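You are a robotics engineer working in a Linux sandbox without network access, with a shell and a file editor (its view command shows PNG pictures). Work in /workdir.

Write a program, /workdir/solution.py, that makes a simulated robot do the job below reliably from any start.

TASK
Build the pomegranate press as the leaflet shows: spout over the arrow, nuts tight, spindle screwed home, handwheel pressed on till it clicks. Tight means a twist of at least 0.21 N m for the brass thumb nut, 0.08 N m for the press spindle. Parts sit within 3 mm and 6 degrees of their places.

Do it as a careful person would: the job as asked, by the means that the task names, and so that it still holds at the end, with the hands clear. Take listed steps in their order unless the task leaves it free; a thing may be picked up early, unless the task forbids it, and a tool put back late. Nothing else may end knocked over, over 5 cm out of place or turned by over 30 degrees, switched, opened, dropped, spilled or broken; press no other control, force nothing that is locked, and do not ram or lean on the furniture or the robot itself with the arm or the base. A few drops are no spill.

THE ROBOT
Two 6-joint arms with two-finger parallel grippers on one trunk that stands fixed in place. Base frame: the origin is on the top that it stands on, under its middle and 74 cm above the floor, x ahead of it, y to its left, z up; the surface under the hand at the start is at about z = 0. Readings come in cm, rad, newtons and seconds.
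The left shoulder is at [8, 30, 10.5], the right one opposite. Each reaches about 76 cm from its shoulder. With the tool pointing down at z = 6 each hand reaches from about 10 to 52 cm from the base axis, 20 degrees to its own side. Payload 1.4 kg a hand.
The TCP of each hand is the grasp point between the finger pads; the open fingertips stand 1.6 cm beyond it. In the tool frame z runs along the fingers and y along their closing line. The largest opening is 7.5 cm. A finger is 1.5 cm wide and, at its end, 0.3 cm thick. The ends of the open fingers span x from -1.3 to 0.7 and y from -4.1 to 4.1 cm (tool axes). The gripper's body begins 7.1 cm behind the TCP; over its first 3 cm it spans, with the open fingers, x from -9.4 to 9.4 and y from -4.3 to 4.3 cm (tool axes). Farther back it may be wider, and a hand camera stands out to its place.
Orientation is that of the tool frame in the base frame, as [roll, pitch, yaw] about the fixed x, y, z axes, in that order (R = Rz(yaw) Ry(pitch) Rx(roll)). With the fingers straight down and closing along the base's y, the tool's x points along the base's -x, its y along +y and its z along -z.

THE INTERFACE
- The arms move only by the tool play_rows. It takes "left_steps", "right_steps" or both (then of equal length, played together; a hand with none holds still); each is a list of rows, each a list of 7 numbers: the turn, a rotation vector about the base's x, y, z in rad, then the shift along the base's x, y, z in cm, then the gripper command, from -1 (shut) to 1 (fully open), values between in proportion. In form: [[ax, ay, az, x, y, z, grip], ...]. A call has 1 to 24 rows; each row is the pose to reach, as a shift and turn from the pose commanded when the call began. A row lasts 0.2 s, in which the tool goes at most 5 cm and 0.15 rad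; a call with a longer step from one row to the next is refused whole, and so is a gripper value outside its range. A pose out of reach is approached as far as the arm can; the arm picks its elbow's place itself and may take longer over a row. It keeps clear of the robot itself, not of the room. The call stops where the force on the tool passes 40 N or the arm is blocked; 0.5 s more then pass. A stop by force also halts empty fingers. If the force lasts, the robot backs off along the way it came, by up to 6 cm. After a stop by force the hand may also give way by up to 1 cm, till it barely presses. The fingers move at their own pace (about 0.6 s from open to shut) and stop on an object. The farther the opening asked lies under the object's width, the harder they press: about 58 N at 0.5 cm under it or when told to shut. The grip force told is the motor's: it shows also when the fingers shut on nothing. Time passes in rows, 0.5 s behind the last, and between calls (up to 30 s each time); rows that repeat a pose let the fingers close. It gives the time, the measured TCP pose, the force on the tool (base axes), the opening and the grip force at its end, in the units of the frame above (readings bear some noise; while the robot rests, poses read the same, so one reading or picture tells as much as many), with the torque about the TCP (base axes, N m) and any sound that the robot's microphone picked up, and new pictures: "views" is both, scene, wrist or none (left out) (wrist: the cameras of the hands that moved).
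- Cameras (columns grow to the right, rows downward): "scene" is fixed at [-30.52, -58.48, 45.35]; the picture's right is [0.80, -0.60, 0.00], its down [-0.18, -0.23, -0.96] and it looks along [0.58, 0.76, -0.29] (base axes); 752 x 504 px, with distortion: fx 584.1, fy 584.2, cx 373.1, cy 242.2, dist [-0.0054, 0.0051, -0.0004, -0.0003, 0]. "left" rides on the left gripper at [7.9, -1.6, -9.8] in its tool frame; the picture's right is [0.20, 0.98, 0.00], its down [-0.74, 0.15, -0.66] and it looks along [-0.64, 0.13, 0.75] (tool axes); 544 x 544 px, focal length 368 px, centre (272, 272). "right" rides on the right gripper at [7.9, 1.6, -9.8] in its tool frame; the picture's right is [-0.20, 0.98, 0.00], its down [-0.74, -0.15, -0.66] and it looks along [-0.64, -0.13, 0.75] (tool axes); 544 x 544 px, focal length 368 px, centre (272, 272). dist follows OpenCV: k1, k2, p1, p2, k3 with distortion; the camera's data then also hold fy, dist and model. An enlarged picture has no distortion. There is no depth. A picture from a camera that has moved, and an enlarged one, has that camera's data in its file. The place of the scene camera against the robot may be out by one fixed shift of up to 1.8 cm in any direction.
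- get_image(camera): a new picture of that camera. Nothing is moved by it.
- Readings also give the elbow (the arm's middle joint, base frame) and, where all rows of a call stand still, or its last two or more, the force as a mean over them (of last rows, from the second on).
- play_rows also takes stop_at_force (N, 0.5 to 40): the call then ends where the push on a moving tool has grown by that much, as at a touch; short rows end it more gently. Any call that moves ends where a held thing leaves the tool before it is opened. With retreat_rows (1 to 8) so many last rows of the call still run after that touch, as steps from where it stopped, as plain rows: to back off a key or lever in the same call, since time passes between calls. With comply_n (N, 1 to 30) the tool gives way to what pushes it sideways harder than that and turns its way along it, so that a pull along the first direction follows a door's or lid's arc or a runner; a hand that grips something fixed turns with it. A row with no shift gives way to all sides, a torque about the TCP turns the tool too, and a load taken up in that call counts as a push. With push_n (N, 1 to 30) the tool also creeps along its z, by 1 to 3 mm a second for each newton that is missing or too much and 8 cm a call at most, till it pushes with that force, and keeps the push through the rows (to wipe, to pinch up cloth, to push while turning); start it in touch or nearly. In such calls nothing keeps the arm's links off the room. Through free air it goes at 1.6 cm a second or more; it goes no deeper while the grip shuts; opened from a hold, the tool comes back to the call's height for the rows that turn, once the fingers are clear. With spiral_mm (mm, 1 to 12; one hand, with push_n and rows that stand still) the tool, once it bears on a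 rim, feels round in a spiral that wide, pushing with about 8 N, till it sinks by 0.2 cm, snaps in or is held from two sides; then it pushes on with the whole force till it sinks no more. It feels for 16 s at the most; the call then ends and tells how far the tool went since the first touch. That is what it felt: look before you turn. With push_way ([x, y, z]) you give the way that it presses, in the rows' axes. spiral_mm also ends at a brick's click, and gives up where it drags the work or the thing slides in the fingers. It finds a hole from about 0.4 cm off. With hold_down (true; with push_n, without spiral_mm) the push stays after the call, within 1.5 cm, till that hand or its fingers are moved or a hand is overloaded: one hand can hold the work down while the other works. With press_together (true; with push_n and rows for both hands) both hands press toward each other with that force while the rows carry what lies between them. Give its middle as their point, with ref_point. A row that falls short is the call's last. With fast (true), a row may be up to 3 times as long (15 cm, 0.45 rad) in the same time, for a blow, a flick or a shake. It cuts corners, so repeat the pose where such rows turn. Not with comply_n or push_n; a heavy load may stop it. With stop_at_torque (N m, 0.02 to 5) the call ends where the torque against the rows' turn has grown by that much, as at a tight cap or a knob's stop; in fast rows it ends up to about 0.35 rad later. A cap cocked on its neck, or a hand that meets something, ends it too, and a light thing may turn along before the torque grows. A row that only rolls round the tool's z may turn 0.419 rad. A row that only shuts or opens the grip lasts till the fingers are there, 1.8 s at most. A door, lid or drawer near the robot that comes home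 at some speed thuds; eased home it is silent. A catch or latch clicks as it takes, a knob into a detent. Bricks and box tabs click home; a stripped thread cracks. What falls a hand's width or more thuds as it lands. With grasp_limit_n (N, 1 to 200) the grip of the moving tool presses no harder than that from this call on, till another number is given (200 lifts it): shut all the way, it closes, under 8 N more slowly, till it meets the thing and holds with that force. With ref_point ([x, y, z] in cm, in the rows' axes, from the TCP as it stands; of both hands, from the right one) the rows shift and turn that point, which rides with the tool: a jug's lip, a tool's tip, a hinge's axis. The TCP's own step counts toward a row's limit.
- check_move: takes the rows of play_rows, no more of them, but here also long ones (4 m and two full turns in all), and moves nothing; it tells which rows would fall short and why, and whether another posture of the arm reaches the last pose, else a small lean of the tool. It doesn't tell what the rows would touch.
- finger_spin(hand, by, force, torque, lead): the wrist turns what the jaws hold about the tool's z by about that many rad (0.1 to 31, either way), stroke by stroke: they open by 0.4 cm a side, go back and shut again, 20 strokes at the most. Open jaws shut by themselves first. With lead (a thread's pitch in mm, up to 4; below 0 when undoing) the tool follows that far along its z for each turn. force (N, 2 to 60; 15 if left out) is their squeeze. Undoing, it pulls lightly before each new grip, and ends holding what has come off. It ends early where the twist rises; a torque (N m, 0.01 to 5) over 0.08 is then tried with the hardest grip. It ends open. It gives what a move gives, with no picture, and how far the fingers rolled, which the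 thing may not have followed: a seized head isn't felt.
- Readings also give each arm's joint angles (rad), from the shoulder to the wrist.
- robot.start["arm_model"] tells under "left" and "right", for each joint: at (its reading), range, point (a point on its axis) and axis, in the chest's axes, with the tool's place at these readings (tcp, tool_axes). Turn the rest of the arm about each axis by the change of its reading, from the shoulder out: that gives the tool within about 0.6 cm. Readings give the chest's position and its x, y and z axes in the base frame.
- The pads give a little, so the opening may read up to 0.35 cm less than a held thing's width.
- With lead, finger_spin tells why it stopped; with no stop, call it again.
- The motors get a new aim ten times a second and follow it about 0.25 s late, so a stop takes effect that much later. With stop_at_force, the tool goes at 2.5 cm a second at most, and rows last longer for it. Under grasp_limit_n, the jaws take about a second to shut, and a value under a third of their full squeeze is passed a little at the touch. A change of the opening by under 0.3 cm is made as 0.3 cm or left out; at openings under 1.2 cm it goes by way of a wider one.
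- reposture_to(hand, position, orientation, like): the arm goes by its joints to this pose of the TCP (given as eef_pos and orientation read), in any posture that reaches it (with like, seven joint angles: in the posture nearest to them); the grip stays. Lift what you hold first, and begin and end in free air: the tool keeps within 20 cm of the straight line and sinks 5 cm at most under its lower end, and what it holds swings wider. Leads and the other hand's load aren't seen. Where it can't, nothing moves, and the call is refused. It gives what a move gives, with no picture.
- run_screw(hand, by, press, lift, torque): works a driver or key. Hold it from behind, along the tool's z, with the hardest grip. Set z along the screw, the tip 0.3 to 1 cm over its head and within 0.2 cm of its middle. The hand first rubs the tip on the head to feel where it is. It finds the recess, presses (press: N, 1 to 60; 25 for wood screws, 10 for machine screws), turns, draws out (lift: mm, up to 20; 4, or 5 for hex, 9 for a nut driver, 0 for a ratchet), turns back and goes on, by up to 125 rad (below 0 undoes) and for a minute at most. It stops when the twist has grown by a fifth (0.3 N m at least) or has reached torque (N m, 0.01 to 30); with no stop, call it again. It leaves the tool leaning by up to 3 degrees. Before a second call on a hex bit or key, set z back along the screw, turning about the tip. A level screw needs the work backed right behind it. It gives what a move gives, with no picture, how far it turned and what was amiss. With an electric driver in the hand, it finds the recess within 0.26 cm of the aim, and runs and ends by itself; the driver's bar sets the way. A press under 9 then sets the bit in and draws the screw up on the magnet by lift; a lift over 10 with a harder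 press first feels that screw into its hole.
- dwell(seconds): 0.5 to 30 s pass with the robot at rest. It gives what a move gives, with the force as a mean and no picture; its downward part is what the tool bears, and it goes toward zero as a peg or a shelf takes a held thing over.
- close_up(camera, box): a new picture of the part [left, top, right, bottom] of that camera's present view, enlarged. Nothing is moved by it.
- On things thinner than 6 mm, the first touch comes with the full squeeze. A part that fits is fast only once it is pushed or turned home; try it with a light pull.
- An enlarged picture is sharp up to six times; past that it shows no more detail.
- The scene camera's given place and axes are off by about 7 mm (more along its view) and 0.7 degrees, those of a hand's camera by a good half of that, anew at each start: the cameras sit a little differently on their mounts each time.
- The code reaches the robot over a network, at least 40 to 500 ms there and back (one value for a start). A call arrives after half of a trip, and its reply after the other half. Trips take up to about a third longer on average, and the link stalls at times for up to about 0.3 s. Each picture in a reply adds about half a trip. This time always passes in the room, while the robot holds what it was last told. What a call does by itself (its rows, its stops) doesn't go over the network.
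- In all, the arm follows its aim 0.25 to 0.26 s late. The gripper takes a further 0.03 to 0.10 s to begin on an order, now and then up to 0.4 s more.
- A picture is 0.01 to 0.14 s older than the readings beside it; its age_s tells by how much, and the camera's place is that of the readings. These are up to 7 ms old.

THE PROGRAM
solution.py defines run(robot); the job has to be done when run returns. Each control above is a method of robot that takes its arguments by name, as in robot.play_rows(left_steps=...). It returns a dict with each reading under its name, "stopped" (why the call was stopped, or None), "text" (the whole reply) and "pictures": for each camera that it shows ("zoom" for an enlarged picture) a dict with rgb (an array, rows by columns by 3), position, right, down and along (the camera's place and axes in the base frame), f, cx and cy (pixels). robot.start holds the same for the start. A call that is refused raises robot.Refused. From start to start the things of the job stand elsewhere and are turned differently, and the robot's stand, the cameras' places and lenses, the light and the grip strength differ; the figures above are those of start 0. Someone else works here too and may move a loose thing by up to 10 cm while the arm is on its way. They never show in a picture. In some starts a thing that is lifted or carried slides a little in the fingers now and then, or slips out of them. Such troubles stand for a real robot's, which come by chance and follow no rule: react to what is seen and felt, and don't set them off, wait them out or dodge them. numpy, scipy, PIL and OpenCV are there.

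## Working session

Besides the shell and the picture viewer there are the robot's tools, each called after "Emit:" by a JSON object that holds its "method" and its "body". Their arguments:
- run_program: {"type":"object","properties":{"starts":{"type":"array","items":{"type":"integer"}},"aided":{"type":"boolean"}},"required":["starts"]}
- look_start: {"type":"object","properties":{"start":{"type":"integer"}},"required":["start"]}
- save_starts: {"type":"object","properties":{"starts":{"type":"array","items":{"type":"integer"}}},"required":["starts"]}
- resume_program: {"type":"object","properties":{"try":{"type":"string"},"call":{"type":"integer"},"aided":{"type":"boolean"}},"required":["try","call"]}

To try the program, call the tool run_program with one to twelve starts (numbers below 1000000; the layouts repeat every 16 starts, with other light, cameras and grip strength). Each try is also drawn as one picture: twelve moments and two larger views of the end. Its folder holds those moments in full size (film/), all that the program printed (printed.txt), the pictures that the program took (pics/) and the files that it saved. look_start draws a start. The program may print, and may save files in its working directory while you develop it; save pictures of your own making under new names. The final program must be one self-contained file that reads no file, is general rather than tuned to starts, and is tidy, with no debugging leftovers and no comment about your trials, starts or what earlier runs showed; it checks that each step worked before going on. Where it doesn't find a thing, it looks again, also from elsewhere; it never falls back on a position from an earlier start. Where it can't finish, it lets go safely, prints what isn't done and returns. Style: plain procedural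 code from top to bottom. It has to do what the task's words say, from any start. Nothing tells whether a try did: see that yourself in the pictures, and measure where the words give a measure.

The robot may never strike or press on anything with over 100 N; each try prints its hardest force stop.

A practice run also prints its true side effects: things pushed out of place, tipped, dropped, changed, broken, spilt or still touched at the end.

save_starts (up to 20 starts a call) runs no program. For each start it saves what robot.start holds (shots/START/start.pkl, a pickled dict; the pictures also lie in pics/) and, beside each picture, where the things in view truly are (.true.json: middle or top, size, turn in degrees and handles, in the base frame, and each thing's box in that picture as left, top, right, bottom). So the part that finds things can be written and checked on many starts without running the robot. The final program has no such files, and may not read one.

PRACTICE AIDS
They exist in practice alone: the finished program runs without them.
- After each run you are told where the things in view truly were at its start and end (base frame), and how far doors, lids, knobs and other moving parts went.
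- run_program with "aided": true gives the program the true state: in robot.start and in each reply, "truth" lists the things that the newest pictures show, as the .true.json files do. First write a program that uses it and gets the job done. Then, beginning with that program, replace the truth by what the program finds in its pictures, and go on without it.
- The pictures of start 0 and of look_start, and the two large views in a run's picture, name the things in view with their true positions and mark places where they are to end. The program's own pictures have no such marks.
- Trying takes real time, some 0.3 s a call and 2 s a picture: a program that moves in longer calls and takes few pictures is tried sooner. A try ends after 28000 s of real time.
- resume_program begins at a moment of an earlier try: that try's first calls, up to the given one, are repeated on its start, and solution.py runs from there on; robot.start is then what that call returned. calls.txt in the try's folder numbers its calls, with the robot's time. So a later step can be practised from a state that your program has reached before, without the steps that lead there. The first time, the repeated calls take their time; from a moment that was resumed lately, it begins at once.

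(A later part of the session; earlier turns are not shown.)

```bash
cd /workdir && cat src/7_handling.py | tail -n +331
```

```text
        watch_load(side)
        error = error_of(thing, tool_for(side, anchor["pose"] @ offset) @ thing["pose"])
        note("line up", error[:3] / DEG, error[3:], true_near(thing))  #DBG
        if norm(error[3:5]) < 1.3 * within and abs(error[5]) < 0.2 and norm(error[:3]) < 1.5 * DEG:
            break


def come_over(side, anchor, offset, costs, entry):
    """Carries the held thing to just over its place; gives the place in the turn that suits the hand."""
    thing = ARMS[side]["load"]
    if not np.isfinite(costs).any():
        raise Trouble("the " + thing["kind"] + " sits badly in the hand")
    offset = offset @ KINDS[thing["kind"]]["alike"][np.argmin(costs)]
    height = headroom(side, anchor["pose"] @ offset @ inv(thing["pose"]), thing["width"], load_of(side), entry + 1.2)
    travel(side, joints_for(side, tool_for(side, anchor["pose"] @ shift(z=height) @ offset)))
    watch_load(side)
    line_up(side, anchor, shift(z=height) @ offset, 0.15)
    line_up(side, anchor, shift(z=entry + 0.35) @ offset, 0.07)
    return offset


def sink(side, anchor, offset, depth):
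    """Lowers the held thing to its place and aims depth beyond it; gives how high it has stayed."""
    thing = ARMS[side]["load"]
    glide(side, tool_for(side, anchor["pose"] @ shift(z=-depth) @ offset), 0.3, touch=True)
    error = error_of(thing, anchor["pose"] @ offset)
    note("sink", depth, error[:3] / DEG, error[3:], true_near(thing), last_reading(side))  #DBG
    return error[5]


def feel_round(side, anchor, offset, radius):
    """Presses the held thing lightly on the rim that it bears on and circles outward; gives how high it has stayed."""
    thing, parts = ARMS[side]["load"], np.linspace(0, 1, 44)
    height = error_of(thing, anchor["pose"] @ offset)[5]
    tool = tool_for(side, anchor["pose"] @ shift(z=height - 0.5) @ offset)
    radii, angles = radius * np.minimum(parts * 1.2 + 0.1, (1 - parts) * 8).clip(max=1), parts * 8 * np.pi
    moves = shift(radii * np.cos(angles), radii * np.sin(angles)) @ turn(2, 2 * DEG * np.sin(0.7 * angles) * (parts < 0.9))
    play(side, joints_for(side, tool @ thing["pose"] @ moves @ inv(thing["pose"])))
    error = error_of(thing, anchor["pose"] @ offset)
    note("feel", radius, error[:3] / DEG, error[3:], true_near(thing))  #DBG
    return error[5]


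def spiral_in(side, anchor, offset):
    """Lets the robot's own search find the hole from the rim; gives how high the held thing has stayed."""
    thing = ARMS[side]["load"]
    send_rows(side, [ARMS[side]["command"]] * 2, push_n=3, push_way=[0, 0, -1], spiral_mm=6)
    resync(side)
    error = error_of(thing, anchor["pose"] @ offset)
    note("spiral", error[:3] / DEG, error[3:], true_near(thing), last_reading(side))  #DBG
    return error[5]


def insert(side, anchor, offset):
    """Lowers the held thing as far as it goes by itself, feeling for the way in where it bears on a rim.

    A picture tells the aim worst along the line of sight, so further attempts begin farther off and nearer.
    """
    thing = ARMS[side]["load"]
    fitting = FITTINGS[thing["kind"]]
    offset, entry, guided = shift(z=fitting["drop"]) @ offset, fitting["entry"] - fitting["drop"], fitting["guided"]
    mouth = max(entry - 0.7, 0)
    sight = unit((inv(anchor["pose"]) @ tool_at(side) @ MOUNT[side])[:3, 2] * [1, 1, 0]) * guided
    for attempt, (radius, farther) in enumerate(((0.25, 0), (0.35, 0.25), (0.5, -0.25), (0.5, 0))):
        aim = shift(*farther * sight) @ offset
        if attempt:
            loosen(thing, slip(thing, 1))
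            glide(side, leaned(side, shift(z=entry + 0.5 - error_of(thing, anchor["pose"] @ aim)[5]) @ tool_at(side)), 0.6, touch=True)
            line_up(side, anchor, shift(z=entry + 0.35) @ aim, 0.07)
        height = sink(side, anchor, shift(z=mouth) @ aim, 0.1) + mouth
        if height > mouth + 0.3:
            height = spiral_in(side, anchor, aim) if guided else feel_round(side, anchor, aim, radius)
        if mouth + 0.45 > height > 0 and not is_aside(thing, anchor["pose"] @ aim):
            height = sink(side, anchor, aim, 0.3)
            if height > 0.2 and not guided:
                height = min(feel_round(side, anchor, aim, radius), sink(side, anchor, aim, 0.5))
        if height < 0.42 and not is_aside(thing, anchor["pose"] @ aim):
            if sink(side, anchor, shift(z=height) @ aim, 0) < 0.4:
                return
    raise Trouble("the " + thing["kind"] + " does not go into its place")


def drawing_room(side, thing, ways):
    """For ways to draw a wheel by its rim: the tool poses from its middle, the pulls, and the least gaps on the way."""
    short, length, bearing, heading, pitch, roll = ways.T
    out = turn(2, np.arctan2(thing["pose"][1, 3] - 30 * SIDES[side], thing["pose"][0, 3] - 6) + bearing * DEG)
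    holds = (out @ shift(-short, 0, 0.6) @ turn(2, (heading - bearing) * DEG) @ turn(1, -pitch * DEG) @ DOWN
             @ turn(2, roll * DEG) @ shift(z=-1.5))
    pulls, balls, gaps = -length[:, None] * out[:, :3, 0], KINDS[thing["kind"]]["balls"], np.ones(len(ways))
    for part, height in ((0, 0.6), (1, 0.6), (0.5, 0.6), (0, 2), (1, 3)):
        joints = joints_for(side, shift(*(thing["pose"][:3, 3] + part * pulls + [0, 0, height]).T) @ holds)
        gaps[(joint_room(joints) < 0.02) | (gaps < -2.5)] = -np.inf
        left = np.isfinite(gaps)
        if left.any():
            centres = carry(thing["pose"], balls[:, :3]) + part * pulls[left, None]
            gaps[left] = np.min([gaps[left], clearance(side, joints[left], 0.0, None, [thing])] + [
                gaps_to(solids, at, centres, balls[:, 3]) - 0.3 for solids, at in obstacles([thing])], 0)
    return holds, pulls, gaps


def plan_drawing(side, thing):
    """Narrows down on the roomiest way to draw a wheel nearer."""
    low, high, random = np.array([2.0, 4, -70, -40, 35, -115]), np.array([3.1, 9, 70, 40, 70, 115]), WORLD["random"]
    ways = random.uniform(low, high, (8000, 6))
    for spread in (0.08, 0.05, 0.03, 0.02, 0):
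        holds, pulls, gaps = drawing_room(side, thing, ways)
        best = np.argsort(0.3 * ways[:, 0] - 0.04 * ways[:, 1] * np.cos(ways[:, 2] * DEG) - gaps)[:40]
        ways = (ways[best].repeat(20, 0) + random.normal(0, spread * (high - low), (800, 6))).clip(low, high)
    note("draw plan", ways[0], gaps[best[0]])  #DBG
    if gaps[best[0]] < -0.5:
        raise Trouble("the hand cannot get at the " + thing["kind"])
    return holds[best[0]], shift(*pulls[best[0]])


def draw_near(thing):
    """Draws a wheel that lies beyond any grasp toward the nearer arm."""
    side = "left" if thing["pose"][1, 3] > 0 else "right"
    hold, pull = plan_drawing(side, thing)
    travel(side, joints_for(side, pull @ shift(*thing["pose"][:3, 3] + [0, 0, 3]) @ hold), 0)
    if not observe(side, thing, spread_of(thing["pose"], 0.3, 3, 0.2, 0.02))["there"]:
        raise Trouble("the " + thing["kind"] + " is not where it was")
    for _ in range(2):
        glide(side, shift(*thing["pose"][:3, 3] + [0, 0, 1.6]) @ hold, 0.7)
        observe(side, thing)
    tool = shift(*thing["pose"][:3, 3] - [0, 0, 0.5]) @ hold
    note("draw", tool[:3, 3], pull[:3, 3], ARMS[side]["joints"], true_near(thing))  #DBG
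    glide(side, tool, 0.5, touch=True)
    glide(side, pull @ tool, 0.6, touch=True)
    glide(side, shift(z=5) @ pull @ tool, touch=True)
    thing.update(pose=pull @ thing["pose"], lost=True)


# ---------------------------------------------------------------- screwing and pressing

def turning_grasp(thing):
    """The hand, the grasp and the thing's turn for it that allow the longest stroke."""
    grasps = [(offset, width + 1.5, cost) for offset, width, cost in GRASPS[thing["kind"]]]
    costs = np.array([grasp_costs(side, thing, thing["pose"], grasps, 2.0) for side in SIDES])
    going, steps = np.isfinite(costs), np.ones(costs.shape)
    for step in range(1, 12):
        going = going & np.isfinite(np.roll(costs, step, -1)) & np.isfinite(np.roll(costs, -step, -1))
        steps += going
    if not np.isfinite(costs).any():
        raise Trouble("the hand cannot get at the " + thing["kind"])
    side, grasp, alike = np.unravel_index(np.argmin(0.3 * costs + 20 / steps.clip(max=6)), costs.shape)
    note("turning", side, untwist(grasps[grasp][0] @ DOWN), steps[side, grasp, alike])  #DBG
    return list(SIDES)[side], GRASPS[thing["kind"]][grasp], KINDS[thing["kind"]]["alike"][alike]


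def turning_room(side, thing, offset, opening):
    """The angles about a thing's axis between which the open hand can swing, clockwise from the first."""
    angles = np.arange(-36, 37) * 5 * DEG
    joints = joints_for(side, thing["pose"] @ shift(z=0.3) @ turn(2, angles) @ offset)
    gaps = clearance(side, np.nan_to_num(joints), opening, None, [thing])
    free = (joint_room(joints) > 0.06) & (gaps > min(gaps[36] - 0.15, 0.8))
    ends = np.flatnonzero(np.diff(np.r_[False, free, False])).reshape(-1, 2) - [0, 1]
    if not len(ends):
        raise Trouble("the hand has no room to turn the " + thing["kind"])
    last, first = angles[ends[np.argmin(np.abs(ends.mean(1) - 36) - np.diff(ends)[:, 0] / 2)]]
    return first, max(last, first - 165 * DEG)


def angle_round(side, thing, offset):
    """How far the hand has gone round a thing's axis."""
    frame = inv(thing["pose"]) @ tool_at(side) @ inv(offset)
    return np.arctan2(frame[1, 0], frame[0, 0])


def swing(side, thing, offset, end, heights, step=0.13, **options):
    """Takes the hand round a thing's axis to an angle, passing through these heights over its grasp."""
    start = angle_round(side, thing, offset)
    count = int(abs(end - start) / step) + 2
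    speed = np.minimum(np.minimum(np.arange(count) + 1, np.arange(count)[::-1] + 1), 2.0)
    parts = np.cumsum(speed) / speed.sum()
    heights = np.interp(parts, np.linspace(0, 1, len(heights)), heights)
    tools = thing["pose"] @ shift(z=heights) @ turn(2, start + (end - start) * parts) @ offset
    return play(side, joints_for(side, tools), **options)["stopped"]


def stroke(side, thing, grasp, torque, firmly):
    """Swings back, looks, grips a threaded thing and turns it clockwise till the twist has risen to torque.

    Gives the angle that it was turned by, and whether the twist has ended the stroke.
    """
    offset, width, _ = grasp
    set_grip(side, width + 2.4)
    if ARMS[side]["astray"]:
        resync(side)
    first, last = turning_room(side, thing, offset, width + 2.4)
    swing(side, thing, offset, first, (0.1, 0.25, 0.25, 0))
    if not observe(side, thing, spread_of(thing["pose"], 0.3, 0, 0.02, 0.08))["there"] and thing["misses"] > 2:
        thing["doubt"] = True
        raise Trouble("the " + thing["kind"] + " is not to be seen between the fingers")
    settle(side, leaned(side, thing["pose"] @ turn(2, first) @ offset), 0.2, 0.7)
    if abs(set_grip(side, 0, grasp_limit_n=200 if firmly else 20) - width) > 0.5:
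        raise Trouble("the fingers have not got the " + thing["kind"])
    start, lead = angle_round(side, thing, offset), THREADS[thing["kind"]]["pitch"] / (2 * np.pi)
    stopped = swing(side, thing, offset, last, (-0.15, -0.15 - lead * (start - last)), 0.04 if firmly else 0.13,
                    stop_at_torque=torque)
    turned = start - angle_round(side, thing, offset)
    thing["pose"] = thing["pose"] @ shift(z=-lead * turned)
    note("stroke", LOG[-1]["r"].get("t"), thing["pose"][2, 3], "room", first / DEG, last / DEG, "turned", turned / DEG, stopped, true_near(thing), last_reading(side))  #DBG
    return turned, bool(stopped)


def let_go(side, thing, width):
    """Opens the fingers round a thing that is fixed to the press, and lifts the hand clear."""
    if ARMS[side]["astray"]:
        resync(side)
    set_grip(side, width + 2.4, grasp_limit_n=200)
    observe(side, thing, spread_of(thing["pose"], 0.3, 0, 0.02, 0.1))
    lift_clear(side)


def tighten(thing):
    """Screws a thing down in light strokes, till two firm ones in a row no longer turn it; gives the hand."""
    side, grasp, alike = turning_grasp(thing)
    come_down_on(side, thing, grasp, alike)
    firmly, stuck = False, 0
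    try:
        for _ in range(36):
            turned, stopped = stroke(side, thing, grasp, THREADS[thing["kind"]]["twist"] if firmly else 0.13, firmly)
            stuck = stuck + 1 if firmly and stopped and turned < 15 * DEG else 0
            firmly = stopped
            if stuck == 2:
                return side
        raise Trouble("the " + thing["kind"] + " does not get tight")
    finally:
        let_go(side, thing, grasp[1])


def has_clicked():
    return "snap" in WORLD["heard"] or "click" in WORLD["heard"]


def press_down(thing):
    """Grips a thing and presses it down harder and harder till it clicks; gives the hand."""
    side, grasp, alike = plan_grasp(thing)
    come_down_on(side, thing, grasp, alike)
    try:
        if abs(set_grip(side, 0) - grasp[1]) > 0.5:
            raise Trouble("the fingers have not got the " + thing["kind"])
        for force in (10, 16, 21, 26, 30, 30):
            if not has_clicked():
                send_rows(side, [ARMS[side]["command"]] * 10, push_n=force, push_way=[0, 0, -1])
                note("push", force, last_reading(side))  #DBG
    finally:
        let_go(side, thing, grasp[1])
    return side
```

```bash
cd /workdir && cat src/8_assembly.py src/6_survey.py
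```

```text
# ---------------------------------------------------------------- the steps

KIT = dict(pan=1, floor=1, stave=8, hoop=1, plunger=1, bar=1, washer=2, nut=2, spindle=1, wheel=1)
TRIES = 6


def locate(thing):
    """Finds a thing that is lost or in doubt: where it was, then near there, then all over the table."""
    kind = thing["kind"]
    if not thing["lost"] and (not thing.pop("doubt", False) or confirm(thing)):
        return
    WORLD["decoys"] = []
    as_before = shift(*-thing["pose"][:2, 3]) @ thing["pose"]
    if thing["pose"][:3, 3].any() and inspect(thing, rests_of(kind, True) + [as_before], 12):
        return
    for slant in (0, 25):
        if search([thing], round_the_base((36, 18, 0, -18, -36), (-14, 2, 18)), 32, slant, True):
            return
    raise Trouble("the " + kind + " is not to be found")


def set_down(side, pose):
    """Puts the held thing down on the table."""
    thing, base = ARMS[side]["load"], things_of("base")[0]
    costs = grasp_costs(side, thing, pose, held_grasp(thing), FITTINGS[thing["kind"]]["lift"])[0]
    offset = come_over(side, base, inv(base["pose"]) @ pose, costs, 0.5)
    sink(side, base, offset, 0.2)
    release(side, base, offset)
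    thing["doubt"] = not observe(side, thing)["there"]


def held_grasp(thing):
    return [(inv(thing["pose"]), thing["width"], 0)]


def get_rid_of_load(side):
    """Puts what a hand still holds down at the best free spot."""
    thing = ARMS[side]["load"]
    if thing:
        set_grip(side, 0)
    if not has_load(side):
        return
    if clearance(side, ARMS[side]["joints"], thing["width"], load_of(side))[0] < 1:
        lift_clear(side)
    stops = stopovers(thing)
    costs = [grasp_costs(side, thing, stop, held_grasp(thing), FITTINGS[thing["kind"]]["lift"]).min() for stop in stops]
    if not np.isfinite(costs).any():
        raise Trouble("there is no room to put the " + thing["kind"] + " down")
    set_down(side, stops[np.argmin(costs)])


def get_in_reach(thing):
    locate(thing)
    for _ in range(4):
        if thing["kind"] == "wheel" and not np.isfinite(taking_costs(thing)).any():
            draw_near(thing)
            locate(thing)


def move_aside(thing):
    get_in_reach(thing)
    side, grasp, alike, stop = plan(thing, None)
    pick(side, thing, grasp, alike)
    set_down(side, stop)


def neighbours(thing, gap):
    """The nuts and spindles that lie within this gap of a thing."""
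    return [other for other in things_of("nut") + things_of("spindle") if other is not thing and not other["placed"]
            and gaps_to(KINDS[thing["kind"]]["solids"], thing["pose"], carry(other["pose"], KINDS[other["kind"]]["balls"][None, :, :3]),
                        KINDS[other["kind"]]["balls"][:, 3])[0] < gap]


def bring(thing, anchor, offset):
    """Takes a thing to just over its place, with a new grip on the way if need be; gives the hand and the place."""
    for other in neighbours(thing, 0.4):
        if middle_of(other["kind"], other["pose"])[2] > middle_of(thing["kind"], thing["pose"])[2] + 1.2:
            move_aside(other)
    for _ in range(4):
        get_in_reach(thing)
        side, grasp, alike, stop = plan(thing, anchor["pose"] @ offset)
        pick(side, thing, grasp, alike)
        if stop is None:
            costs = goal_costs(side, thing, anchor["pose"] @ offset, held_grasp(thing))[0]
            return side, come_over(side, anchor, offset, costs, FITTINGS[thing["kind"]]["entry"])
        set_down(side, stop)
    raise Trouble("no grasp takes the " + thing["kind"] + " to its place")


def check_place(side, thing, anchor, offset):
    """Checks in a picture that a thing sits in its place; for the pan's spout it takes a view from farther off."""
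    if not (observe(side, thing)["there"] and thing["kind"] != "pan" or confirm(thing)):
        thing["lost"] = True
        raise Trouble("the " + thing["kind"] + " is not to be seen in its place")
    error = error_of(thing, anchor["pose"] @ offset)
    note("RESULT", thing["kind"], error[:3] / DEG, error[3:], true_near(thing), true_near(anchor))  #DBG
    if norm(error[3:]) > FITTINGS[thing["kind"]]["within"] or norm(error[:3]) > (4 if thing["kind"] == "pan" else 5) * DEG:
        raise Trouble("the " + thing["kind"] + " does not sit in its place")


def set_in(thing, anchor, offset):
    """Sets a part into its place."""
    side, offset = bring(thing, anchor, offset)
    insert(side, anchor, offset)
    release(side, anchor, offset)
    check_place(side, thing, anchor, offset)


def put_on(thing, anchor, seat, way):
    """Sets a part on its thread or pin, this way short of its seat, unless it is on there already."""
    locate(thing)
    error = error_of(thing, anchor["pose"] @ seat)
    if norm(error[3:5]) > 0.6 or abs(error[5] - way / 2) > way / 2 + 0.45:
        WORLD["heard"] = ""
        set_in(thing, anchor, shift(z=way) @ seat)
        dump("put on " + thing["kind"])  #DBG


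def screw_on(thing, anchor, seat):
    put_on(thing, anchor, seat, THREADS[thing["kind"]]["way"])
    check_place(tighten(thing), thing, anchor, seat)


def press_on(thing, anchor, seat):
    put_on(thing, anchor, seat, 0.17)
    if not has_clicked():
        check_place(press_down(thing), thing, anchor, seat)
    if not has_clicked():
        raise Trouble("the " + thing["kind"] + " has not clicked")


def persist(step, thing, *more):
    """Does a step with a thing.  After a failure it frees the hands, looks for the thing anew and tries again."""
    for tries_left in range(TRIES - 1, -1, -1):
        try:
            for side in SIDES:
                get_rid_of_load(side)
            return step(thing, *more)
        except (Trouble, ValueError, WORLD["robot"].Refused) as trouble:
            note("TROUBLE", trouble, true_near(thing), "" if isinstance(trouble, Trouble) else traceback.format_exc()[-700:])  #DBG
            dump("trouble")  #DBG
            if not tries_left:
                raise
            thing["doubt"] = True
            thing["lost"] = thing["lost"] or not thing["hand"] and (TRIES - tries_left) % 2 == 0


def mount(step, kind, anchor, offset):
    """Fits a part of this kind to its place; gives the part."""
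    for thing in things_of(kind):  #DBG
        if thing["placed"] and norm(error_of(thing, anchor["pose"] @ offset)[3:]) < 1.5:  #DBG
            return thing  #DBG
    thing = handiest(kind, anchor["pose"] @ offset)
    persist(step, thing, anchor, offset)
    thing["placed"] = True
    dump(thing["kind"])  #DBG
    return thing


def fetch_far_parts():
    """Brings parts that lie very far off nearer, while the basket does not bar the way yet."""
    for thing in things_of("plunger") + things_of("wheel") + things_of("spindle") + things_of("nut"):
        if reach_to(thing["pose"]) > 62.5 and not thing["placed"]:
            try:
                persist(move_aside, thing)
            except Trouble as trouble:
                print("The", thing["kind"], "stays far off for now:", trouble)


def assemble(base):
    """The steps of the leaflet, in its order."""
    mount(set_in, "pan", base, shift(z=4.08))
    floor = mount(set_in, "floor", base, shift(z=4.47))
    fetch_far_parts()
    slots = [slot @ shift(z=0.4) for slot in SLOTS]
    slots = vacant("stave", floor, slots)  #DBG
    for slot in filling_order("stave", floor, slots):
        mount(set_in, "stave", floor, slot)
    mount(set_in, "hoop", floor, shift(z=6.4))
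    mount(set_in, "plunger", floor, shift(z=1.82))
    bar = mount(set_in, "bar", base, shift(z=16))
    for post in POSTS:
        mount(set_in, "washer", base, post @ shift(z=17.65))
    for post in POSTS:
        mount(screw_on, "nut", base, post @ shift(z=17.98))
    spindle = mount(screw_on, "spindle", bar, shift(z=-1.28))
    mount(press_on, "wheel", spindle, shift(z=6.05))


def clear_hands():
    """Puts down what the hands still hold and takes them away from the press."""
    for side in SIDES:
        for _ in range(3):
            try:
                get_rid_of_load(side)
                park(side)
                break
            except (Trouble, ValueError, WORLD["robot"].Refused) as trouble:
                print("The", side, "hand is not clear yet:", trouble)


def run(robot):
    begin(robot)
    try:
        assemble(survey())
        print("The press is built.")
    except (Trouble, ValueError, robot.Refused) as trouble:
        done = [thing["kind"] for thing in THINGS if thing["placed"]]
        print("Stopped, as {}. Not done: {}.".format(trouble, ", ".join(
            "{} x {}".format(count - done.count(kind), kind) for kind, count in KIT.items() if done.count(kind) < count)))
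    clear_hands()


# ---------------------------------------------------------------- the survey

PARTS = ["full rack", "bar", "pan", "floor", "hoop", "full block", "plunger", "wheel", "nut", "nut", "spindle"]


def rests_of(kind, dropped=False):
    """The ways in which a kind of thing may lie, on the table or on top of other things."""
    rests = KINDS[kind]["rests"] if dropped or kind == "nut" else [KINDS[kind]["rests"][kind == "spindle"]]
    heights = (0, 1.75, 4.0, 4.3, 6.05) if dropped else (0, 1.75) if kind == "nut" else (0,)
    return [shift(z=height) @ rest for height in heights for rest in rests]


def close_looks(thing, distance, slants=(10, 25, 0)):
    """Brings a camera to one view after another of where a thing is thought to be, and yields its hand."""
    place = middle_of(thing["kind"], thing["pose"])
    place[2] = min(place[2], thing["pose"][2, 3] + 4)
    shape = moved_by(KINDS[thing["kind"]]["solids"], thing["pose"])
    for slant in slants:
        WORLD["keep_out"] += shape
        try:
            side = look_at(place, distance + 1.2 * KINDS[thing["kind"]]["radius"], slant, thing["seen_from"])
        finally:
            del WORLD["keep_out"][-len(shape):]
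        if side:
            thing["seen_from"] = unit((tool_at(side) @ MOUNT[side])[:3, 3] - place)
            yield side


def confirm(thing):
    """Looks from other sides whether a thing is about where it is thought to be."""
    return any(observe(side, thing, spread_of(thing["pose"], 2, 5, 0.3, 0.2))["there"]
               for side in close_looks(thing, 20, (25, 35)))


def inspect(thing, rests, within=4.0):
    """Finds a thing afresh from near by, about where it was thought to be; tells whether it is there."""
    place, before = middle_of(thing["kind"], thing["pose"]), thing["pose"]
    for side in close_looks(thing, 19 + within):
        thing["lost"] = True
        merit = detect(observe(side), thing, rests, place, within)
        if merit > 0.72 or merit and confirm(thing):
            return True
        thing["pose"] = before
    thing["lost"] = True
    return False


def search(things, places, distance, slant=0.0, dropped=False):
    """Looks at one place after another till all the lost things are found; a find counts after a second look."""
    WORLD["decoys"] = []
    for place in places:
        if not any(thing["lost"] for thing in things):
            break
        side = look_at(np.r_[place[:2], 0.0], distance, slant)
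        shot = side and observe(side)
        for thing in [thing for thing in things
                      if shot and thing["lost"] and detect(shot, thing, rests_of(thing["kind"], dropped))]:
            place = middle_of(thing["kind"], thing["pose"])
            if not (confirm(thing) if thing["kind"] == "base" else inspect(thing, rests_of(thing["kind"], dropped))):
                thing["lost"] = True
                WORLD["decoys"].append((thing["kind"], place))
    return not any(thing["lost"] for thing in things)


def missing(kind):
    thing = add_thing(kind, np.eye(4), np.zeros((6, 6)))
    thing["lost"] = True
    return thing


def round_the_base(across, ahead):
    """Places on the table in rows before and behind the base, as one winding way."""
    places = [(x, y, 0) for k, y in enumerate(ahead) for x in across[::1 - 2 * (k % 2)]]
    return [place for place in carry(things_of("base")[0]["pose"], np.array(places, float))
            if min(norm(place[:2] - [6, 30 * sign]) for sign in SIDES.values()) > 10]


def find_base():
    """Finds the base and turns its frame so that -y is its front, where the arrow is."""
    base = missing("base")
    WORLD["keep_out"] = [slab(45, 130, 1, -5, 20, at=shift(50)), slab(10, 130, 1, -5, 30, at=shift(68))]
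    if not search([base], [(x, y) for x in (35, 22, 48) for y in (25, 5, 50, -15, -40)], 44):
        raise Trouble("the base of the press is not to be found")
    if base["pose"][0, 1] < 0:
        tie(base, base["pose"] @ turn(2, np.pi), adjoint(turn(2, np.pi)) @ own_rates(base["first"]))
    return base


def find_leaflet(base):
    """The leaflet stands behind the base; how far aside is told by where the foot of its sheet shows white."""
    asides, votes = np.arange(-37, 37.1, 0.5), 0
    sheet = base["pose"] @ shift(y=22.6) @ turn(0, 61.5 * DEG)
    for place in round_the_base((22, -22), (17,)):
        side = look_at(place, 42)
        if side:
            shot = observe(side)
            points = carry(inv(camera_of(shot)) @ sheet, np.array([(x, y, 0) for x in asides for y in (0.7, 1.5, 2.5, 3.5, 5)]))
            votes += (seen_by(shot, points) * (has_colour("leaflet", tints(shot, points)[0]) - 0.35)).reshape(-1, 5).sum(1)
    aside = asides[42 + np.argmax(np.convolve(votes, np.ones(85), "valid"))] if np.any(votes) else 0
    note("leaflet", aside)  #DBG
    return attach(base, "leaflet", shift(aside, 22.6), (0.5, 0.7, 0.8, 0.05))


def survey():
    """Lifts the hands and finds all the parts."""
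    for side, sign in SIDES.items():
        take_shot(side)
        glide(side, pointing(36, 29.5 * sign, 29, 0, 32), 3.0)
        resync(side)
    base = find_base()
    scenery = [find_leaflet(base), attach(base, "housing", shift(51.6, 12.4), (0, 1, 0.7, 0.1))]
    attach(base, "wall", shift(y=42.3), (0, 0, 0, 0))["fixed"] = True
    WORLD["keep_out"] = [slab(45, 130, 1, -5, 10, at=shift(50))] + [
        piece for aside in (-1.5, 1.5) for piece in moved_by(KINDS["leaflet"]["solids"], scenery[0]["pose"] @ shift(aside))]
    parts = [missing(kind) for kind in PARTS]
    search(parts, round_the_base((22, -26), (16,)) + round_the_base((-24, 26), (-10,)), 42)
    for thing in scenery:
        thing["fixed"] = True
    for ahead, slant in (((26, 10, -10), 0), ((32, 18, 2, -14), 20)):
        search(parts, round_the_base((38, 24, 8, -10, -24, -38), ahead), 32, slant, slant > 0)
    for holder, part, places, spreads in (("rack", "stave", RACK_PLACES, (1, 1, 0.06, 0.03)),
                                          ("block", "washer", BLOCK_PLACES, (0.5, 0, 0.1, 0.03))):
        for thing in things_of("full " + holder):
            thing["kind"] = holder
            for place in places:
                attach(thing, part, place, spreads)
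    WORLD["keep_out"] = []
    listing(); dump("survey")  #DBG
    return base
```

```bash
cd /workdir && cat src/4_vision.py
```

```text
# ---------------------------------------------------------------- edges in pictures

def project(shot, points):
    """Pixels of points that are given in the camera's frame."""
    return points[..., :2] * (shot["f"] / points[..., 2:].clip(1)) + shot["centre"]


def edge_geometry(shot, view, edges):
    """Pixels and normals of edge samples, and how the pixels move with a twist of the model."""
    points = carry(view, edges[:, :3])
    depth = points[:, 2:].clip(1)
    rates = (view[:2, :3] - (points[:, :2] / depth)[:, :, None] * view[2, :3]) * (shot["f"] / depth)[:, :, None]
    normals = unit(np.einsum("nij,nj->ni", rates, edges[:, 3:6]))[:, ::-1] * [1, -1]
    return project(shot, points), normals, np.concatenate([np.cross(edges[:, None, :3], rates), rates], 2)


def edge_maps(shot, blur):
    """For twelve directions, how surely an edge runs near each pixel; a low middle value where nothing is seen."""
    maps = shot["maps"]
    if not maps:
        level = cv2.blur(shot["image"][..., :1], (7, 7))[..., None] + 25
        across, down = (cv2.Sobel(shot["image"], -1, *order, scale=0.125) / level for order in ((1, 0), (0, 1)))
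        xx, yy, xy = (across * across).sum(2), (down * down).sum(2), (across * down).sum(2)
        power = np.array([(xx - yy) * float(np.cos(angle)) + xy * float(2 * np.sin(angle)) - (xx + yy) / 2
                          for angle in np.arange(12) * np.pi / 6]).clip(0)
        maps["raw"] = power / (power + 0.025 ** 2) * shot["open"]
    if blur not in maps:
        kernel = cv2.getStructuringElement(cv2.MORPH_ELLIPSE, (blur | 1, blur | 1))
        maps[blur] = np.array([np.where(shot["open"], cv2.GaussianBlur(cv2.dilate(one, kernel), (0, 0), blur / 2), 0.3)
                               for one in maps["raw"]])
    return maps[blur]


def edge_score(shot, pixels, normals, weights, blur):
    """How well each set of pixels lies on edges with these normals."""
    maps = edge_maps(shot, blur)
    bins = np.rint(np.arctan2(normals[:, 1], normals[:, 0]) * 12 / np.pi).astype(np.int32) % 12
    pixels = (pixels + 0.5).astype(np.int32).clip(0, len(maps[0]) - 1)
    return maps.ravel()[(bins * len(maps[0]) + pixels[..., 1]) * len(maps[0]) + pixels[..., 0]] @ (weights / weights.sum())


def nearest_edges(shot, pixels, normals, reach):
    """How far along each normal the nearest clear edge lies, and its contrast."""
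    ways = np.arange(-reach - 1, reach + 1.01, 0.5)
    line = pixels[:, None] + ways[:, None] * normals[:, None]
    colours = sum(cv2.remap(shot["image"], (line + aside * normals[:, None, ::-1] * [1, -1]).astype(np.float32), None,
                            cv2.INTER_LINEAR, borderMode=cv2.BORDER_REPLICATE) for aside in (-1.5, 0, 1.5)) / 3
    slope = norm(colours[:, 2:] - colours[:, :-2], axis=2) / (colours[..., 0].mean(1, keepdims=True) + 25)
    before, middle, after = slope[:, :-2], slope[:, 1:-1], slope[:, 2:]
    peaks = middle * ((middle >= before) & (middle > after))
    best = np.arange(len(pixels)), np.argmax(np.sqrt(peaks) * np.exp(-0.5 * np.square(ways[2:-2] / (0.6 * reach))), 1)
    bend = np.minimum(before[best] - 2 * middle[best] + after[best], -1e-6)
    return ways[2:-2][best[1]] + 0.25 * ((before[best] - after[best]) / bend).clip(-1, 1), peaks[best]


def search_pose(shot, view, edges, root):
    """Tries many twists of a model (root times unit normal numbers) and narrows down on the best one."""
    edges = edges[np.linspace(0, len(edges) - 1, min(len(edges), 160)).astype(int)]
    pixels, normals, motion = edge_geometry(shot, view, edges)
    _, sizes, ways = np.linalg.svd((motion @ root).reshape(-1, 6) / np.sqrt(len(edges)), full_matrices=False)
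    if sizes[0] < 1.0:
        return np.zeros(6)
    sizes, ways, random = sizes[sizes > 0.25], ways[sizes > 0.25], WORLD["random"]
    motion = (motion @ root @ ways.T).reshape(-1, len(sizes)).astype(np.float32)
    tries = random.normal(0, 1.2, (int(np.clip(100 * sizes[0] * sizes[:3].mean(), 500, 5000)), len(sizes)))
    for blur in [blur for blur in (8, 8, 4, 4, 2, 2, 1, 1) if blur <= max(2, 1.5 * sizes[0])]:
        moved = pixels.astype(np.float32) + (tries.astype(np.float32) @ motion.T).reshape(len(tries), -1, 2)
        scores = edge_score(shot, moved, normals, edges[:, 6], blur) - 0.005 * np.square(tries).sum(1)
        best = tries[np.argsort(-scores)[:max(12, len(tries) // 40)]]
        tries = np.vstack([best, best.repeat(20, 0) + random.normal(0, np.minimum(0.6 * blur / sizes, 0.7), (20 * len(best), len(sizes)))])
    return tries[0] @ ways


def match(shot, view, cov, edges_from):
    """Fits a model's edges to a picture.

    view carries the model into the camera's frame and cov is the covariance of
    that pose.  Gives the twist found, the edges' information on it, the share
    of the edges that were there, and their number; None if too little is in view.
    """
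    edges = edges_from(view)
    if edges[:, 6].sum() < 10:
        return None
    values, vectors = np.linalg.eigh(cov)
    root = vectors * np.sqrt(values.clip(0))
    guess = search_pose(shot, view, edges, root)
    for stage, reach in enumerate((3.5, 3, 2, 2, 2)):
        moved = view @ twist(root @ guess)
        edges = edges_from(moved) if stage == 0 and guess.any() else edges
        if edges[:, 6].sum() < 10:
            return None
        pixels, normals, motion = edge_geometry(shot, moved, edges)
        offsets, contrast = nearest_edges(shot, pixels, normals, reach)
        rates = np.einsum("ni,nij->nj", normals, motion)
        weights = edges[:, 6] * np.square((contrast / 0.06).clip(0, 1) / (1 + np.square(offsets / (0.35 * reach)))) / 0.6 ** 2
        information = rates.T * weights @ rates
        pull = rates.T @ (weights * offsets) + information @ root @ guess
        guess = np.linalg.solve(np.eye(6) + root.T @ information @ root, root.T @ pull)
    there = (contrast / 0.035).clip(0, 1) ** 2 * (np.abs(offsets) < 1.0)
    return dict(twist=root @ guess, information=information, pull=pull, surprise=norm(guess), pixels=pixels,
                share=there @ edges[:, 6] / edges[:, 6].sum(), count=edges[:, 6].sum(), there=there)


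# ---------------------------------------------------------------- the filter

def camera_of(shot):
    return tool_at(shot["side"], shot["joints"]) @ ARMS[shot["side"]]["mount"]


def fade_wobble(side, kept):
    """Keeps only a share of what is known of a hand's wobble."""
    arm, own = ARMS[side], slice(ARMS[side]["first"] + 6, ARMS[side]["first"] + 12)
    arm["wobble"] = arm["wobble"] * kept
    WORLD["cov"][own] *= kept
    WORLD["cov"][:, own] *= kept
    WORLD["cov"][own, own] += np.diag((1 - kept ** 2) * WOBBLE ** 2)


def take_shot(side):
    """Takes a picture with a hand's camera.  The hand's wobble fades with the way gone since the last one."""
    arm, picture = ARMS[side], WORLD["robot"].get_image(camera=side)["pictures"][side]
    place = shift(*(picture["position"] - arm["origin"]))
    place[:3, :3] = Rotation.from_matrix(np.transpose([picture[key] for key in ("right", "down", "along")])).as_matrix()
    joints = inverse(side, place @ inv(MOUNT[side]))
    arm["joints"] = joints if joint_room(joints) > -0.5 else arm["joints"]
    fade_wobble(side, np.exp(-(norm(arm["joints"] - arm["seen_at"]) / 0.8) ** 1.5 - 0.04))
    arm["seen_at"] = arm["joints"]
    colours = cv2.GaussianBlur(picture["rgb"].astype(np.float32), (0, 0), 0.7)
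    shot = dict(side=side, joints=arm["joints"], opening=arm["opening"], f=picture["f"], maps={}, colours=colours,
                centre=np.array([picture["cx"], picture["cy"]]) - 0.5, open=np.ones(colours.shape[:2], bool),
                image=cv2.transform(colours, np.array([[1 / 3, 1 / 3, 1 / 3], [2, -2, 0], [0, 1.5, -1.5]])))
    if arm["opening"] > 7.4 and not arm["load"] and arm.setdefault("finger_fits", 0) < 6:
        fit_fingers(shot)
    grid = np.stack(np.meshgrid(*[np.arange(1.5, len(colours), 4)] * 2), -1).reshape(-1, 2)
    rays = carry(arm["mount"], np.c_[(grid - shot["centre"]) / shot["f"], np.ones(len(grid))] * 30)
    covered = hidden_by_hand(arm["opening"], arm["mount"][:3, 3], rays).reshape(len(colours) // 4, -1).repeat(4, 0).repeat(4, 1)
    shot.update(open=np.pad(~covered[2:-2, 2:-2], 2), maps={}, grey=np.log(np.median(colours[covered], 0) + 5))
    for thing in THINGS:
        if not thing["hand"] and not thing["fixed"] and thing["kind"] != "base":
            loosen(thing, spread_of(thing["pose"], 0, 0.1, 0.01, 0))
    return shot


def hand_rates(side, joints):
    """The tool's twist in its own frame for each of the filter's unknowns."""
    arm, rates = ARMS[side], np.zeros((6, len(WORLD["cov"])))
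    rates[:, arm["first"]:arm["first"] + 12] = np.c_[tool_jacobian(side, joints + arm["offsets"]), np.eye(6)]
    return rates


def view_rates(shot, thing):
    """A thing's twist against the camera for each of the filter's unknowns."""
    side, pose = shot["side"], pose_of(thing)
    rates = own_rates(thing["first"]) - adjoint(inv(pose) @ camera_of(shot)) @ own_rates(ARMS[side]["first"] + 12)
    rates -= adjoint(inv(pose) @ tool_at(side, shot["joints"])) @ hand_rates(side, shot["joints"])
    if thing["hand"]:
        rates += adjoint(inv(thing["pose"])) @ hand_rates(thing["hand"], ARMS[thing["hand"]]["joints"])
    return rates


def update(rates, information, pull, blur=0.015):
    """Takes a measurement of a twist into the filter; blur (cm) stands for what the models miss."""
    damping = inv(np.eye(6) + information @ np.diag(np.repeat([blur / 10, blur], 3) ** 2))
    information, pull, cov = damping @ information, damping @ pull, WORLD["cov"]
    gain = cov @ rates.T @ inv(np.eye(6) + information @ rates @ cov @ rates.T)
    change, cov = gain @ pull, cov - gain @ information @ rates @ cov
    WORLD["cov"] = (cov + cov.T) / 2
    for arm in ARMS.values():
        offsets, wobble, mount = change[arm["first"]:arm["first"] + 18].reshape(3, 6)
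        arm.update(offsets=arm["offsets"] + offsets, wobble=arm["wobble"] + wobble, mount=arm["mount"] @ twist(mount))
    for thing in THINGS:
        thing["pose"] = thing["pose"] @ twist(change[thing["first"]:thing["first"] + 6])


def fit_fingers(shot):
    """Finds the camera's place on the hand from the outline of the open fingers."""
    arm, edges = ARMS[shot["side"]], finger_edges()
    rates = -adjoint(arm["mount"]) @ own_rates(arm["first"] + 12)
    fit = match(shot, inv(arm["mount"]), rates @ WORLD["cov"] @ rates.T, lambda view: edges)
    note("fingers", shot["side"], fit["share"], fit["surprise"])  #DBG
    if fit["share"] > 0.7:
        update(rates, fit["information"], fit["pull"])
        arm["finger_fits"] += 1


def seen_by(shot, points, skip=None):
    """Which points (camera frame) lie in the picture with no finger and no known thing before them."""
    camera, pixels = camera_of(shot), project(shot, points)
    seen = (pixels > 4).all(1) & (pixels < len(shot["image"]) - 5).all(1) & (points[:, 2] > 3)
    mount = ARMS[shot["side"]]["mount"]
    seen[seen] = ~hidden_by_hand(shot["opening"], mount[:3, 3], carry(mount, points[seen]))
    for other in THINGS:
        if other is not skip and not other["lost"] and seen.any():
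            frame, kind = inv(pose_of(other)) @ camera, KINDS[other["kind"]]
            middle = carry(inv(frame), kind["middle"][None])[0]
            if kind["radius"] > 20 or norm(np.cross(unit(points[seen]), middle), axis=1).min() < kind["radius"] + 0.2:
                seen[seen] = ~hidden_by(kind["solids"], frame[:3, 3], carry(frame, points[seen]), 0.08)
    return seen


def edges_in_view(shot, kind, view, skip=None):
    middle = carry(view, KINDS[kind]["middle"][None])[0]
    if np.abs(middle[:2]).max() > 0.75 * middle[2] + 1.3 * KINDS[kind]["radius"]:
        return np.zeros((0, 7))
    step = min(5.5 * norm(middle) / shot["f"], KINDS[kind]["radius"] / 7)
    edges = model_edges(KINDS[kind]["solids"], inv(view)[:3, 3], step)
    return edges[seen_by(shot, carry(view, edges[:, :3]), skip)]


def tints(shot, points):
    """The colours at points (camera frame), judged against the grey of the gripper."""
    columns, rows = np.moveaxis(np.rint(project(shot, points)).astype(int).clip(0, len(shot["colours"]) - 1), -1, 0)
    red, green, blue = np.moveaxis(np.log(shot["colours"][rows, columns] + 5) - shot["grey"], -1, 0)
    return np.stack([red - green, green - blue, green], -1), shot["open"][rows, columns]


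def has_colour(kind, colours):
    low, high = np.transpose(KINDS[kind]["colour"])
    return ((colours > low) & (colours < high)).all(-1)


def colour_fits(shot, kind, view, skip=None):
    """Whether a model's pixels have its colour."""
    points = carry(view, KINDS[kind]["skin"])
    points = points[seen_by(shot, points - 0.7 * unit(points), skip)]
    WORLD["colour"] = np.median(tints(shot, points)[0], 0) if len(points) else None  #DBG
    return len(points) > 0 and has_colour(kind, np.median(tints(shot, points)[0], 0))


def fit_thing(shot, thing, extra=0):
    """Fits one thing and, if it is there, takes it into the filter.  None if it is out of view.

    extra is a covariance by which it may have moved unseen.
    """
    rates, view = view_rates(shot, thing), inv(camera_of(shot)) @ pose_of(thing)
    free = np.array([1, 1, KINDS[thing["kind"]]["folds"] != ROUND, 1, 1, 1])
    cov = rates @ WORLD["cov"] @ rates.T + extra * np.outer(free, free)
    fit = match(shot, view, cov, lambda view: edges_in_view(shot, thing["kind"], view, thing))
    if fit is None:
        return None
    there = fit["share"] > KINDS[thing["kind"]]["share"] + 3 / fit["count"] and fit["surprise"] < 5.5
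    if there and np.trace(cov[3:, 3:]) > 0.5:
        there = colour_fits(shot, thing["kind"], view @ twist(fit["twist"]), thing)
    shot.setdefault("fits", []).append((thing["kind"], there, fit))  #DBG
    if there:
        loosen(thing, extra * np.ones((6, 6)))
        update(rates, fit["information"], fit["pull"])
    if there or fit["count"] > 30:
        thing["misses"] = 0 if there else thing.get("misses", 0) + 1
    return there


def observe(side, focus=None, extra=0):
    """Takes a picture and fits all that it shows, the surest things first.

    The shot tells whether the thing in focus, which may have moved by extra, was there.
    """
    shot = take_shot(side)
    others = [thing for thing in THINGS if thing is not focus and not thing["lost"] and not thing["fixed"]
              and thing["hand"] in (None, side)]
    for thing in sorted(others, key=lambda thing: (thing["kind"] != "base", -KINDS[thing["kind"]]["radius"])):
        fit_thing(shot, thing)
    shot["there"] = focus and fit_thing(shot, focus, extra)
    show(shot)  #DBG
    return shot


# ---------------------------------------------------------------- finding things

def candidates(shot, kind, rest, around, within):
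    """Poses in which a kind of thing, resting in this way, would explain edges of the picture; the best first."""
    camera, model, found = inv(camera_of(shot)), KINDS[kind], [np.zeros((0, 5))]
    folds = model["folds"] if abs(rest[2, 2]) > 0.99 else 1
    cells = np.stack(np.meshgrid(np.arange(-10, 75, 9.0), np.arange(-65, 110, 9.0), 0.0), -1).reshape(-1, 3)
    local = carry(camera, cells + [0, 0, model["middle"][2] / 2])
    cells = cells[(np.abs(local[:, :2]).max(1) < 0.74 * local[:, 2] + 4) & (local[:, 1] < 0.45 * local[:, 2] + 4)
                  & (norm(local, axis=1) < 62) & (norm(cells[:, :2] - around[:2], axis=1) < within + 6)]
    from_above = model_edges(model["solids"], inv(rest) @ [0.01, 0.02, 60, 1] @ np.eye(4, 3), model["radius"] / 6)
    for cell in cells:
        pixel = norm(carry(camera, cell[None])) / shot["f"]
        blur = 8 if model["radius"] / pixel > 45 else 4
        ways = np.arange(-4.5, 4.5, 0.85 * blur * pixel)
        moves = np.stack(np.meshgrid(ways, ways, 0.0), -1).reshape(-1, 3)
        steps = (moves @ camera[:3, :3].T).astype(np.float32)
        turns = 1 if folds == ROUND or kind == "pan" else int(2 * np.pi / folds * model["radius"] / pixel / (1.5 * blur)) + 1
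        yaws, scores = np.arange(turns) * 2 * np.pi / folds / turns, []
        for view in camera @ shift(*cell) @ turn(2, yaws) @ rest:
            edges = model_edges(model["solids"], inv(view)[:3, 3], model["radius"] / 6) if turns == 1 else from_above
            points, normals = carry(view, edges[:, :3]).astype(np.float32), edge_geometry(shot, view, edges)[1]
            scores.append(edge_score(shot, project(shot, points + steps[:, None]), normals, edges[:, 6], blur))
        found.append(np.c_[cell + moves, np.max(scores, 0), yaws[np.argmax(scores, 0)]][np.max(scores, 0) > 0.4])
    found, poses, skin = np.vstack(found), [], model["skin"][::len(model["skin"]) // 30 + 1]
    colours, seen = tints(shot, carry(camera @ shift(*found[:, :3].T) @ turn(2, found[:, 4]) @ rest, skin))
    found[:, 3] += 0.4 * ((has_colour(kind, colours) & seen).sum(1) / (seen.sum(1) + 1)).clip(max=0.6)
    while len(found) and len(poses) < 40:
        x, y, _, _, yaw = found[np.argmax(found[:, 3])]
        poses.append(shift(x, y) @ turn(2, yaw) @ rest)
        found = found[norm(found[:, :2] - [x, y], axis=1) > 1.3]
    return poses


def could_lie(kind, pose):
    """Whether a thing in this pose would rest on something, and not inside the robot or a known thing."""
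    balls = KINDS[kind]["balls"]
    centres = carry(pose, balls[:, :3])[:, None]
    gaps = np.min([gaps_to(solids, at, centres, np.zeros(1)) for solids, at in obstacles()], 0)
    return (gaps - balls[:, 3] < -0.35).mean() < 0.12 and (np.minimum(gaps, centres[:, 0, 2]) - balls[:, 3]).min() < 0.45


def lookalikes(shot, kind, pose):
    """Other poses in which a part would look much the same; for the pan, the one in which its spout shows."""
    if kind == "full rack":
        return pose @ shift(np.array([-4.5, 4.5]))
    if kind != "pan":
        angles = [-15, 0, 15] if kind == "floor" else [180] if KINDS[kind]["folds"] == 1 else []
        return shift(*pose[:3, 3]) @ turn(2, np.array(angles) * DEG) @ shift(*-pose[:3, 3]) @ pose
    poses, scores = pose @ turn(2, np.arange(0, 360, 2) * DEG), []
    for view in inv(camera_of(shot)) @ poses:
        edges = model_edges(KINDS[kind]["solids"], inv(view)[:3, 3], 0.3)
        edges = edges[norm(edges[:, :2], axis=1) > 7.2]
        colours = tints(shot, carry(view, np.array([[0, -7.8, 1], [0, -8.4, 1], [0, -9, 1]])))[0]
        scores.append(len(edges) > 10 and edge_score(shot, *edge_geometry(shot, view, edges)[:2], edges[:, 6], 2)
                      + 0.2 * has_colour(kind, colours).mean())
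    note("spout", max(scores), np.sort(scores)[-10])  #DBG
    return [poses[np.argmax(scores)]] if max(scores) > 0.72 else []


def try_pose(shot, thing, pose):
    """Fits a thing near a guessed pose.  Gives the merit of the fit, the pose found and the fit."""
    kind, model = thing["kind"], KINDS[thing["kind"]]
    set_pose(thing, pose, spread_of(pose, 1.5 if abs(pose[2, 2]) < 0.99 else 0, 30, 5, model["perch"]))
    thing["lost"] = True
    rates, view = view_rates(shot, thing), inv(camera_of(shot)) @ pose
    cov = rates @ WORLD["cov"] @ rates.T
    drift = np.vstack([np.cross(np.eye(3), model["middle"]), np.eye(3)])
    sight = np.cross(unit(inv(view)[:3, 3] - model["middle"]), drift).T
    pinned = np.vstack([sight / 0.4, np.r_[pose[2, :3], 0, 0, 0] * model["radius"] / 0.6])
    cov = cov - cov @ pinned.T @ inv(np.eye(4) + pinned @ cov @ pinned.T) @ pinned @ cov
    fit = match(shot, view, cov, lambda view: edges_in_view(shot, kind, view))
    if not fit or not colour_fits(shot, kind, view @ twist(fit["twist"])) or not could_lie(kind, pose @ twist(fit["twist"])):
        return 0, pose, fit
    whole = model_edges(model["solids"], inv(view)[:3, 3], min(5.5 * norm(view[:3, 3]) / shot["f"], model["radius"] / 7))
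    merit = fit["share"] - 0.4 * max(0, 0.8 - fit["count"] / whole[:, 6].sum()) - 2 / fit["count"] - 0.003 * fit["surprise"] ** 2
    CANDS.append((len(LOG), kind, pose @ twist(fit["twist"]), merit, fit["share"], fit["count"], WORLD["colour"]))  #DBG
    return merit, pose, fit


def detect(shot, thing, rests, around=np.zeros(2), within=200):
    """Looks for a lost thing in a picture; gives the merit of the find, or 0."""
    kind, camera, tried = thing["kind"], inv(camera_of(shot)), [(0, None, None)]
    for rest in rests:
        poses = [pose for pose in candidates(shot, kind, rest, around, within) if colour_fits(shot, kind, camera @ pose)
                 and not any(name == kind and norm(place - middle_of(kind, pose)) < 2.5 for name, place in WORLD["decoys"])]
        tried += [try_pose(shot, thing, pose) for pose in poses[:4]]
    merit, pose, fit = max(tried, key=lambda one: one[0])
    if merit > 0.4:
        tried = [try_pose(shot, thing, other) for other in lookalikes(shot, kind, pose @ twist(fit["twist"]))]
        merit, pose, fit = max(tried + [(merit * (kind != "pan"), pose, fit)], key=lambda one: one[0])
    note("detect", kind, merit, pose is not None and pose[:3, 3]) if merit > 0.5 else None  #DBG
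    if merit < KINDS[kind]["merit"]:
        return 0
    set_pose(thing, pose, spread_of(pose, 1.5 if abs(pose[2, 2]) < 0.99 else 0, 30, 5, KINDS[kind]["perch"]))
    update(view_rates(shot, thing), fit["information"], fit["pull"])
    shot.setdefault("fits", []).append((kind, True, fit))  #DBG
    show(shot)  #DBG
    return merit
```

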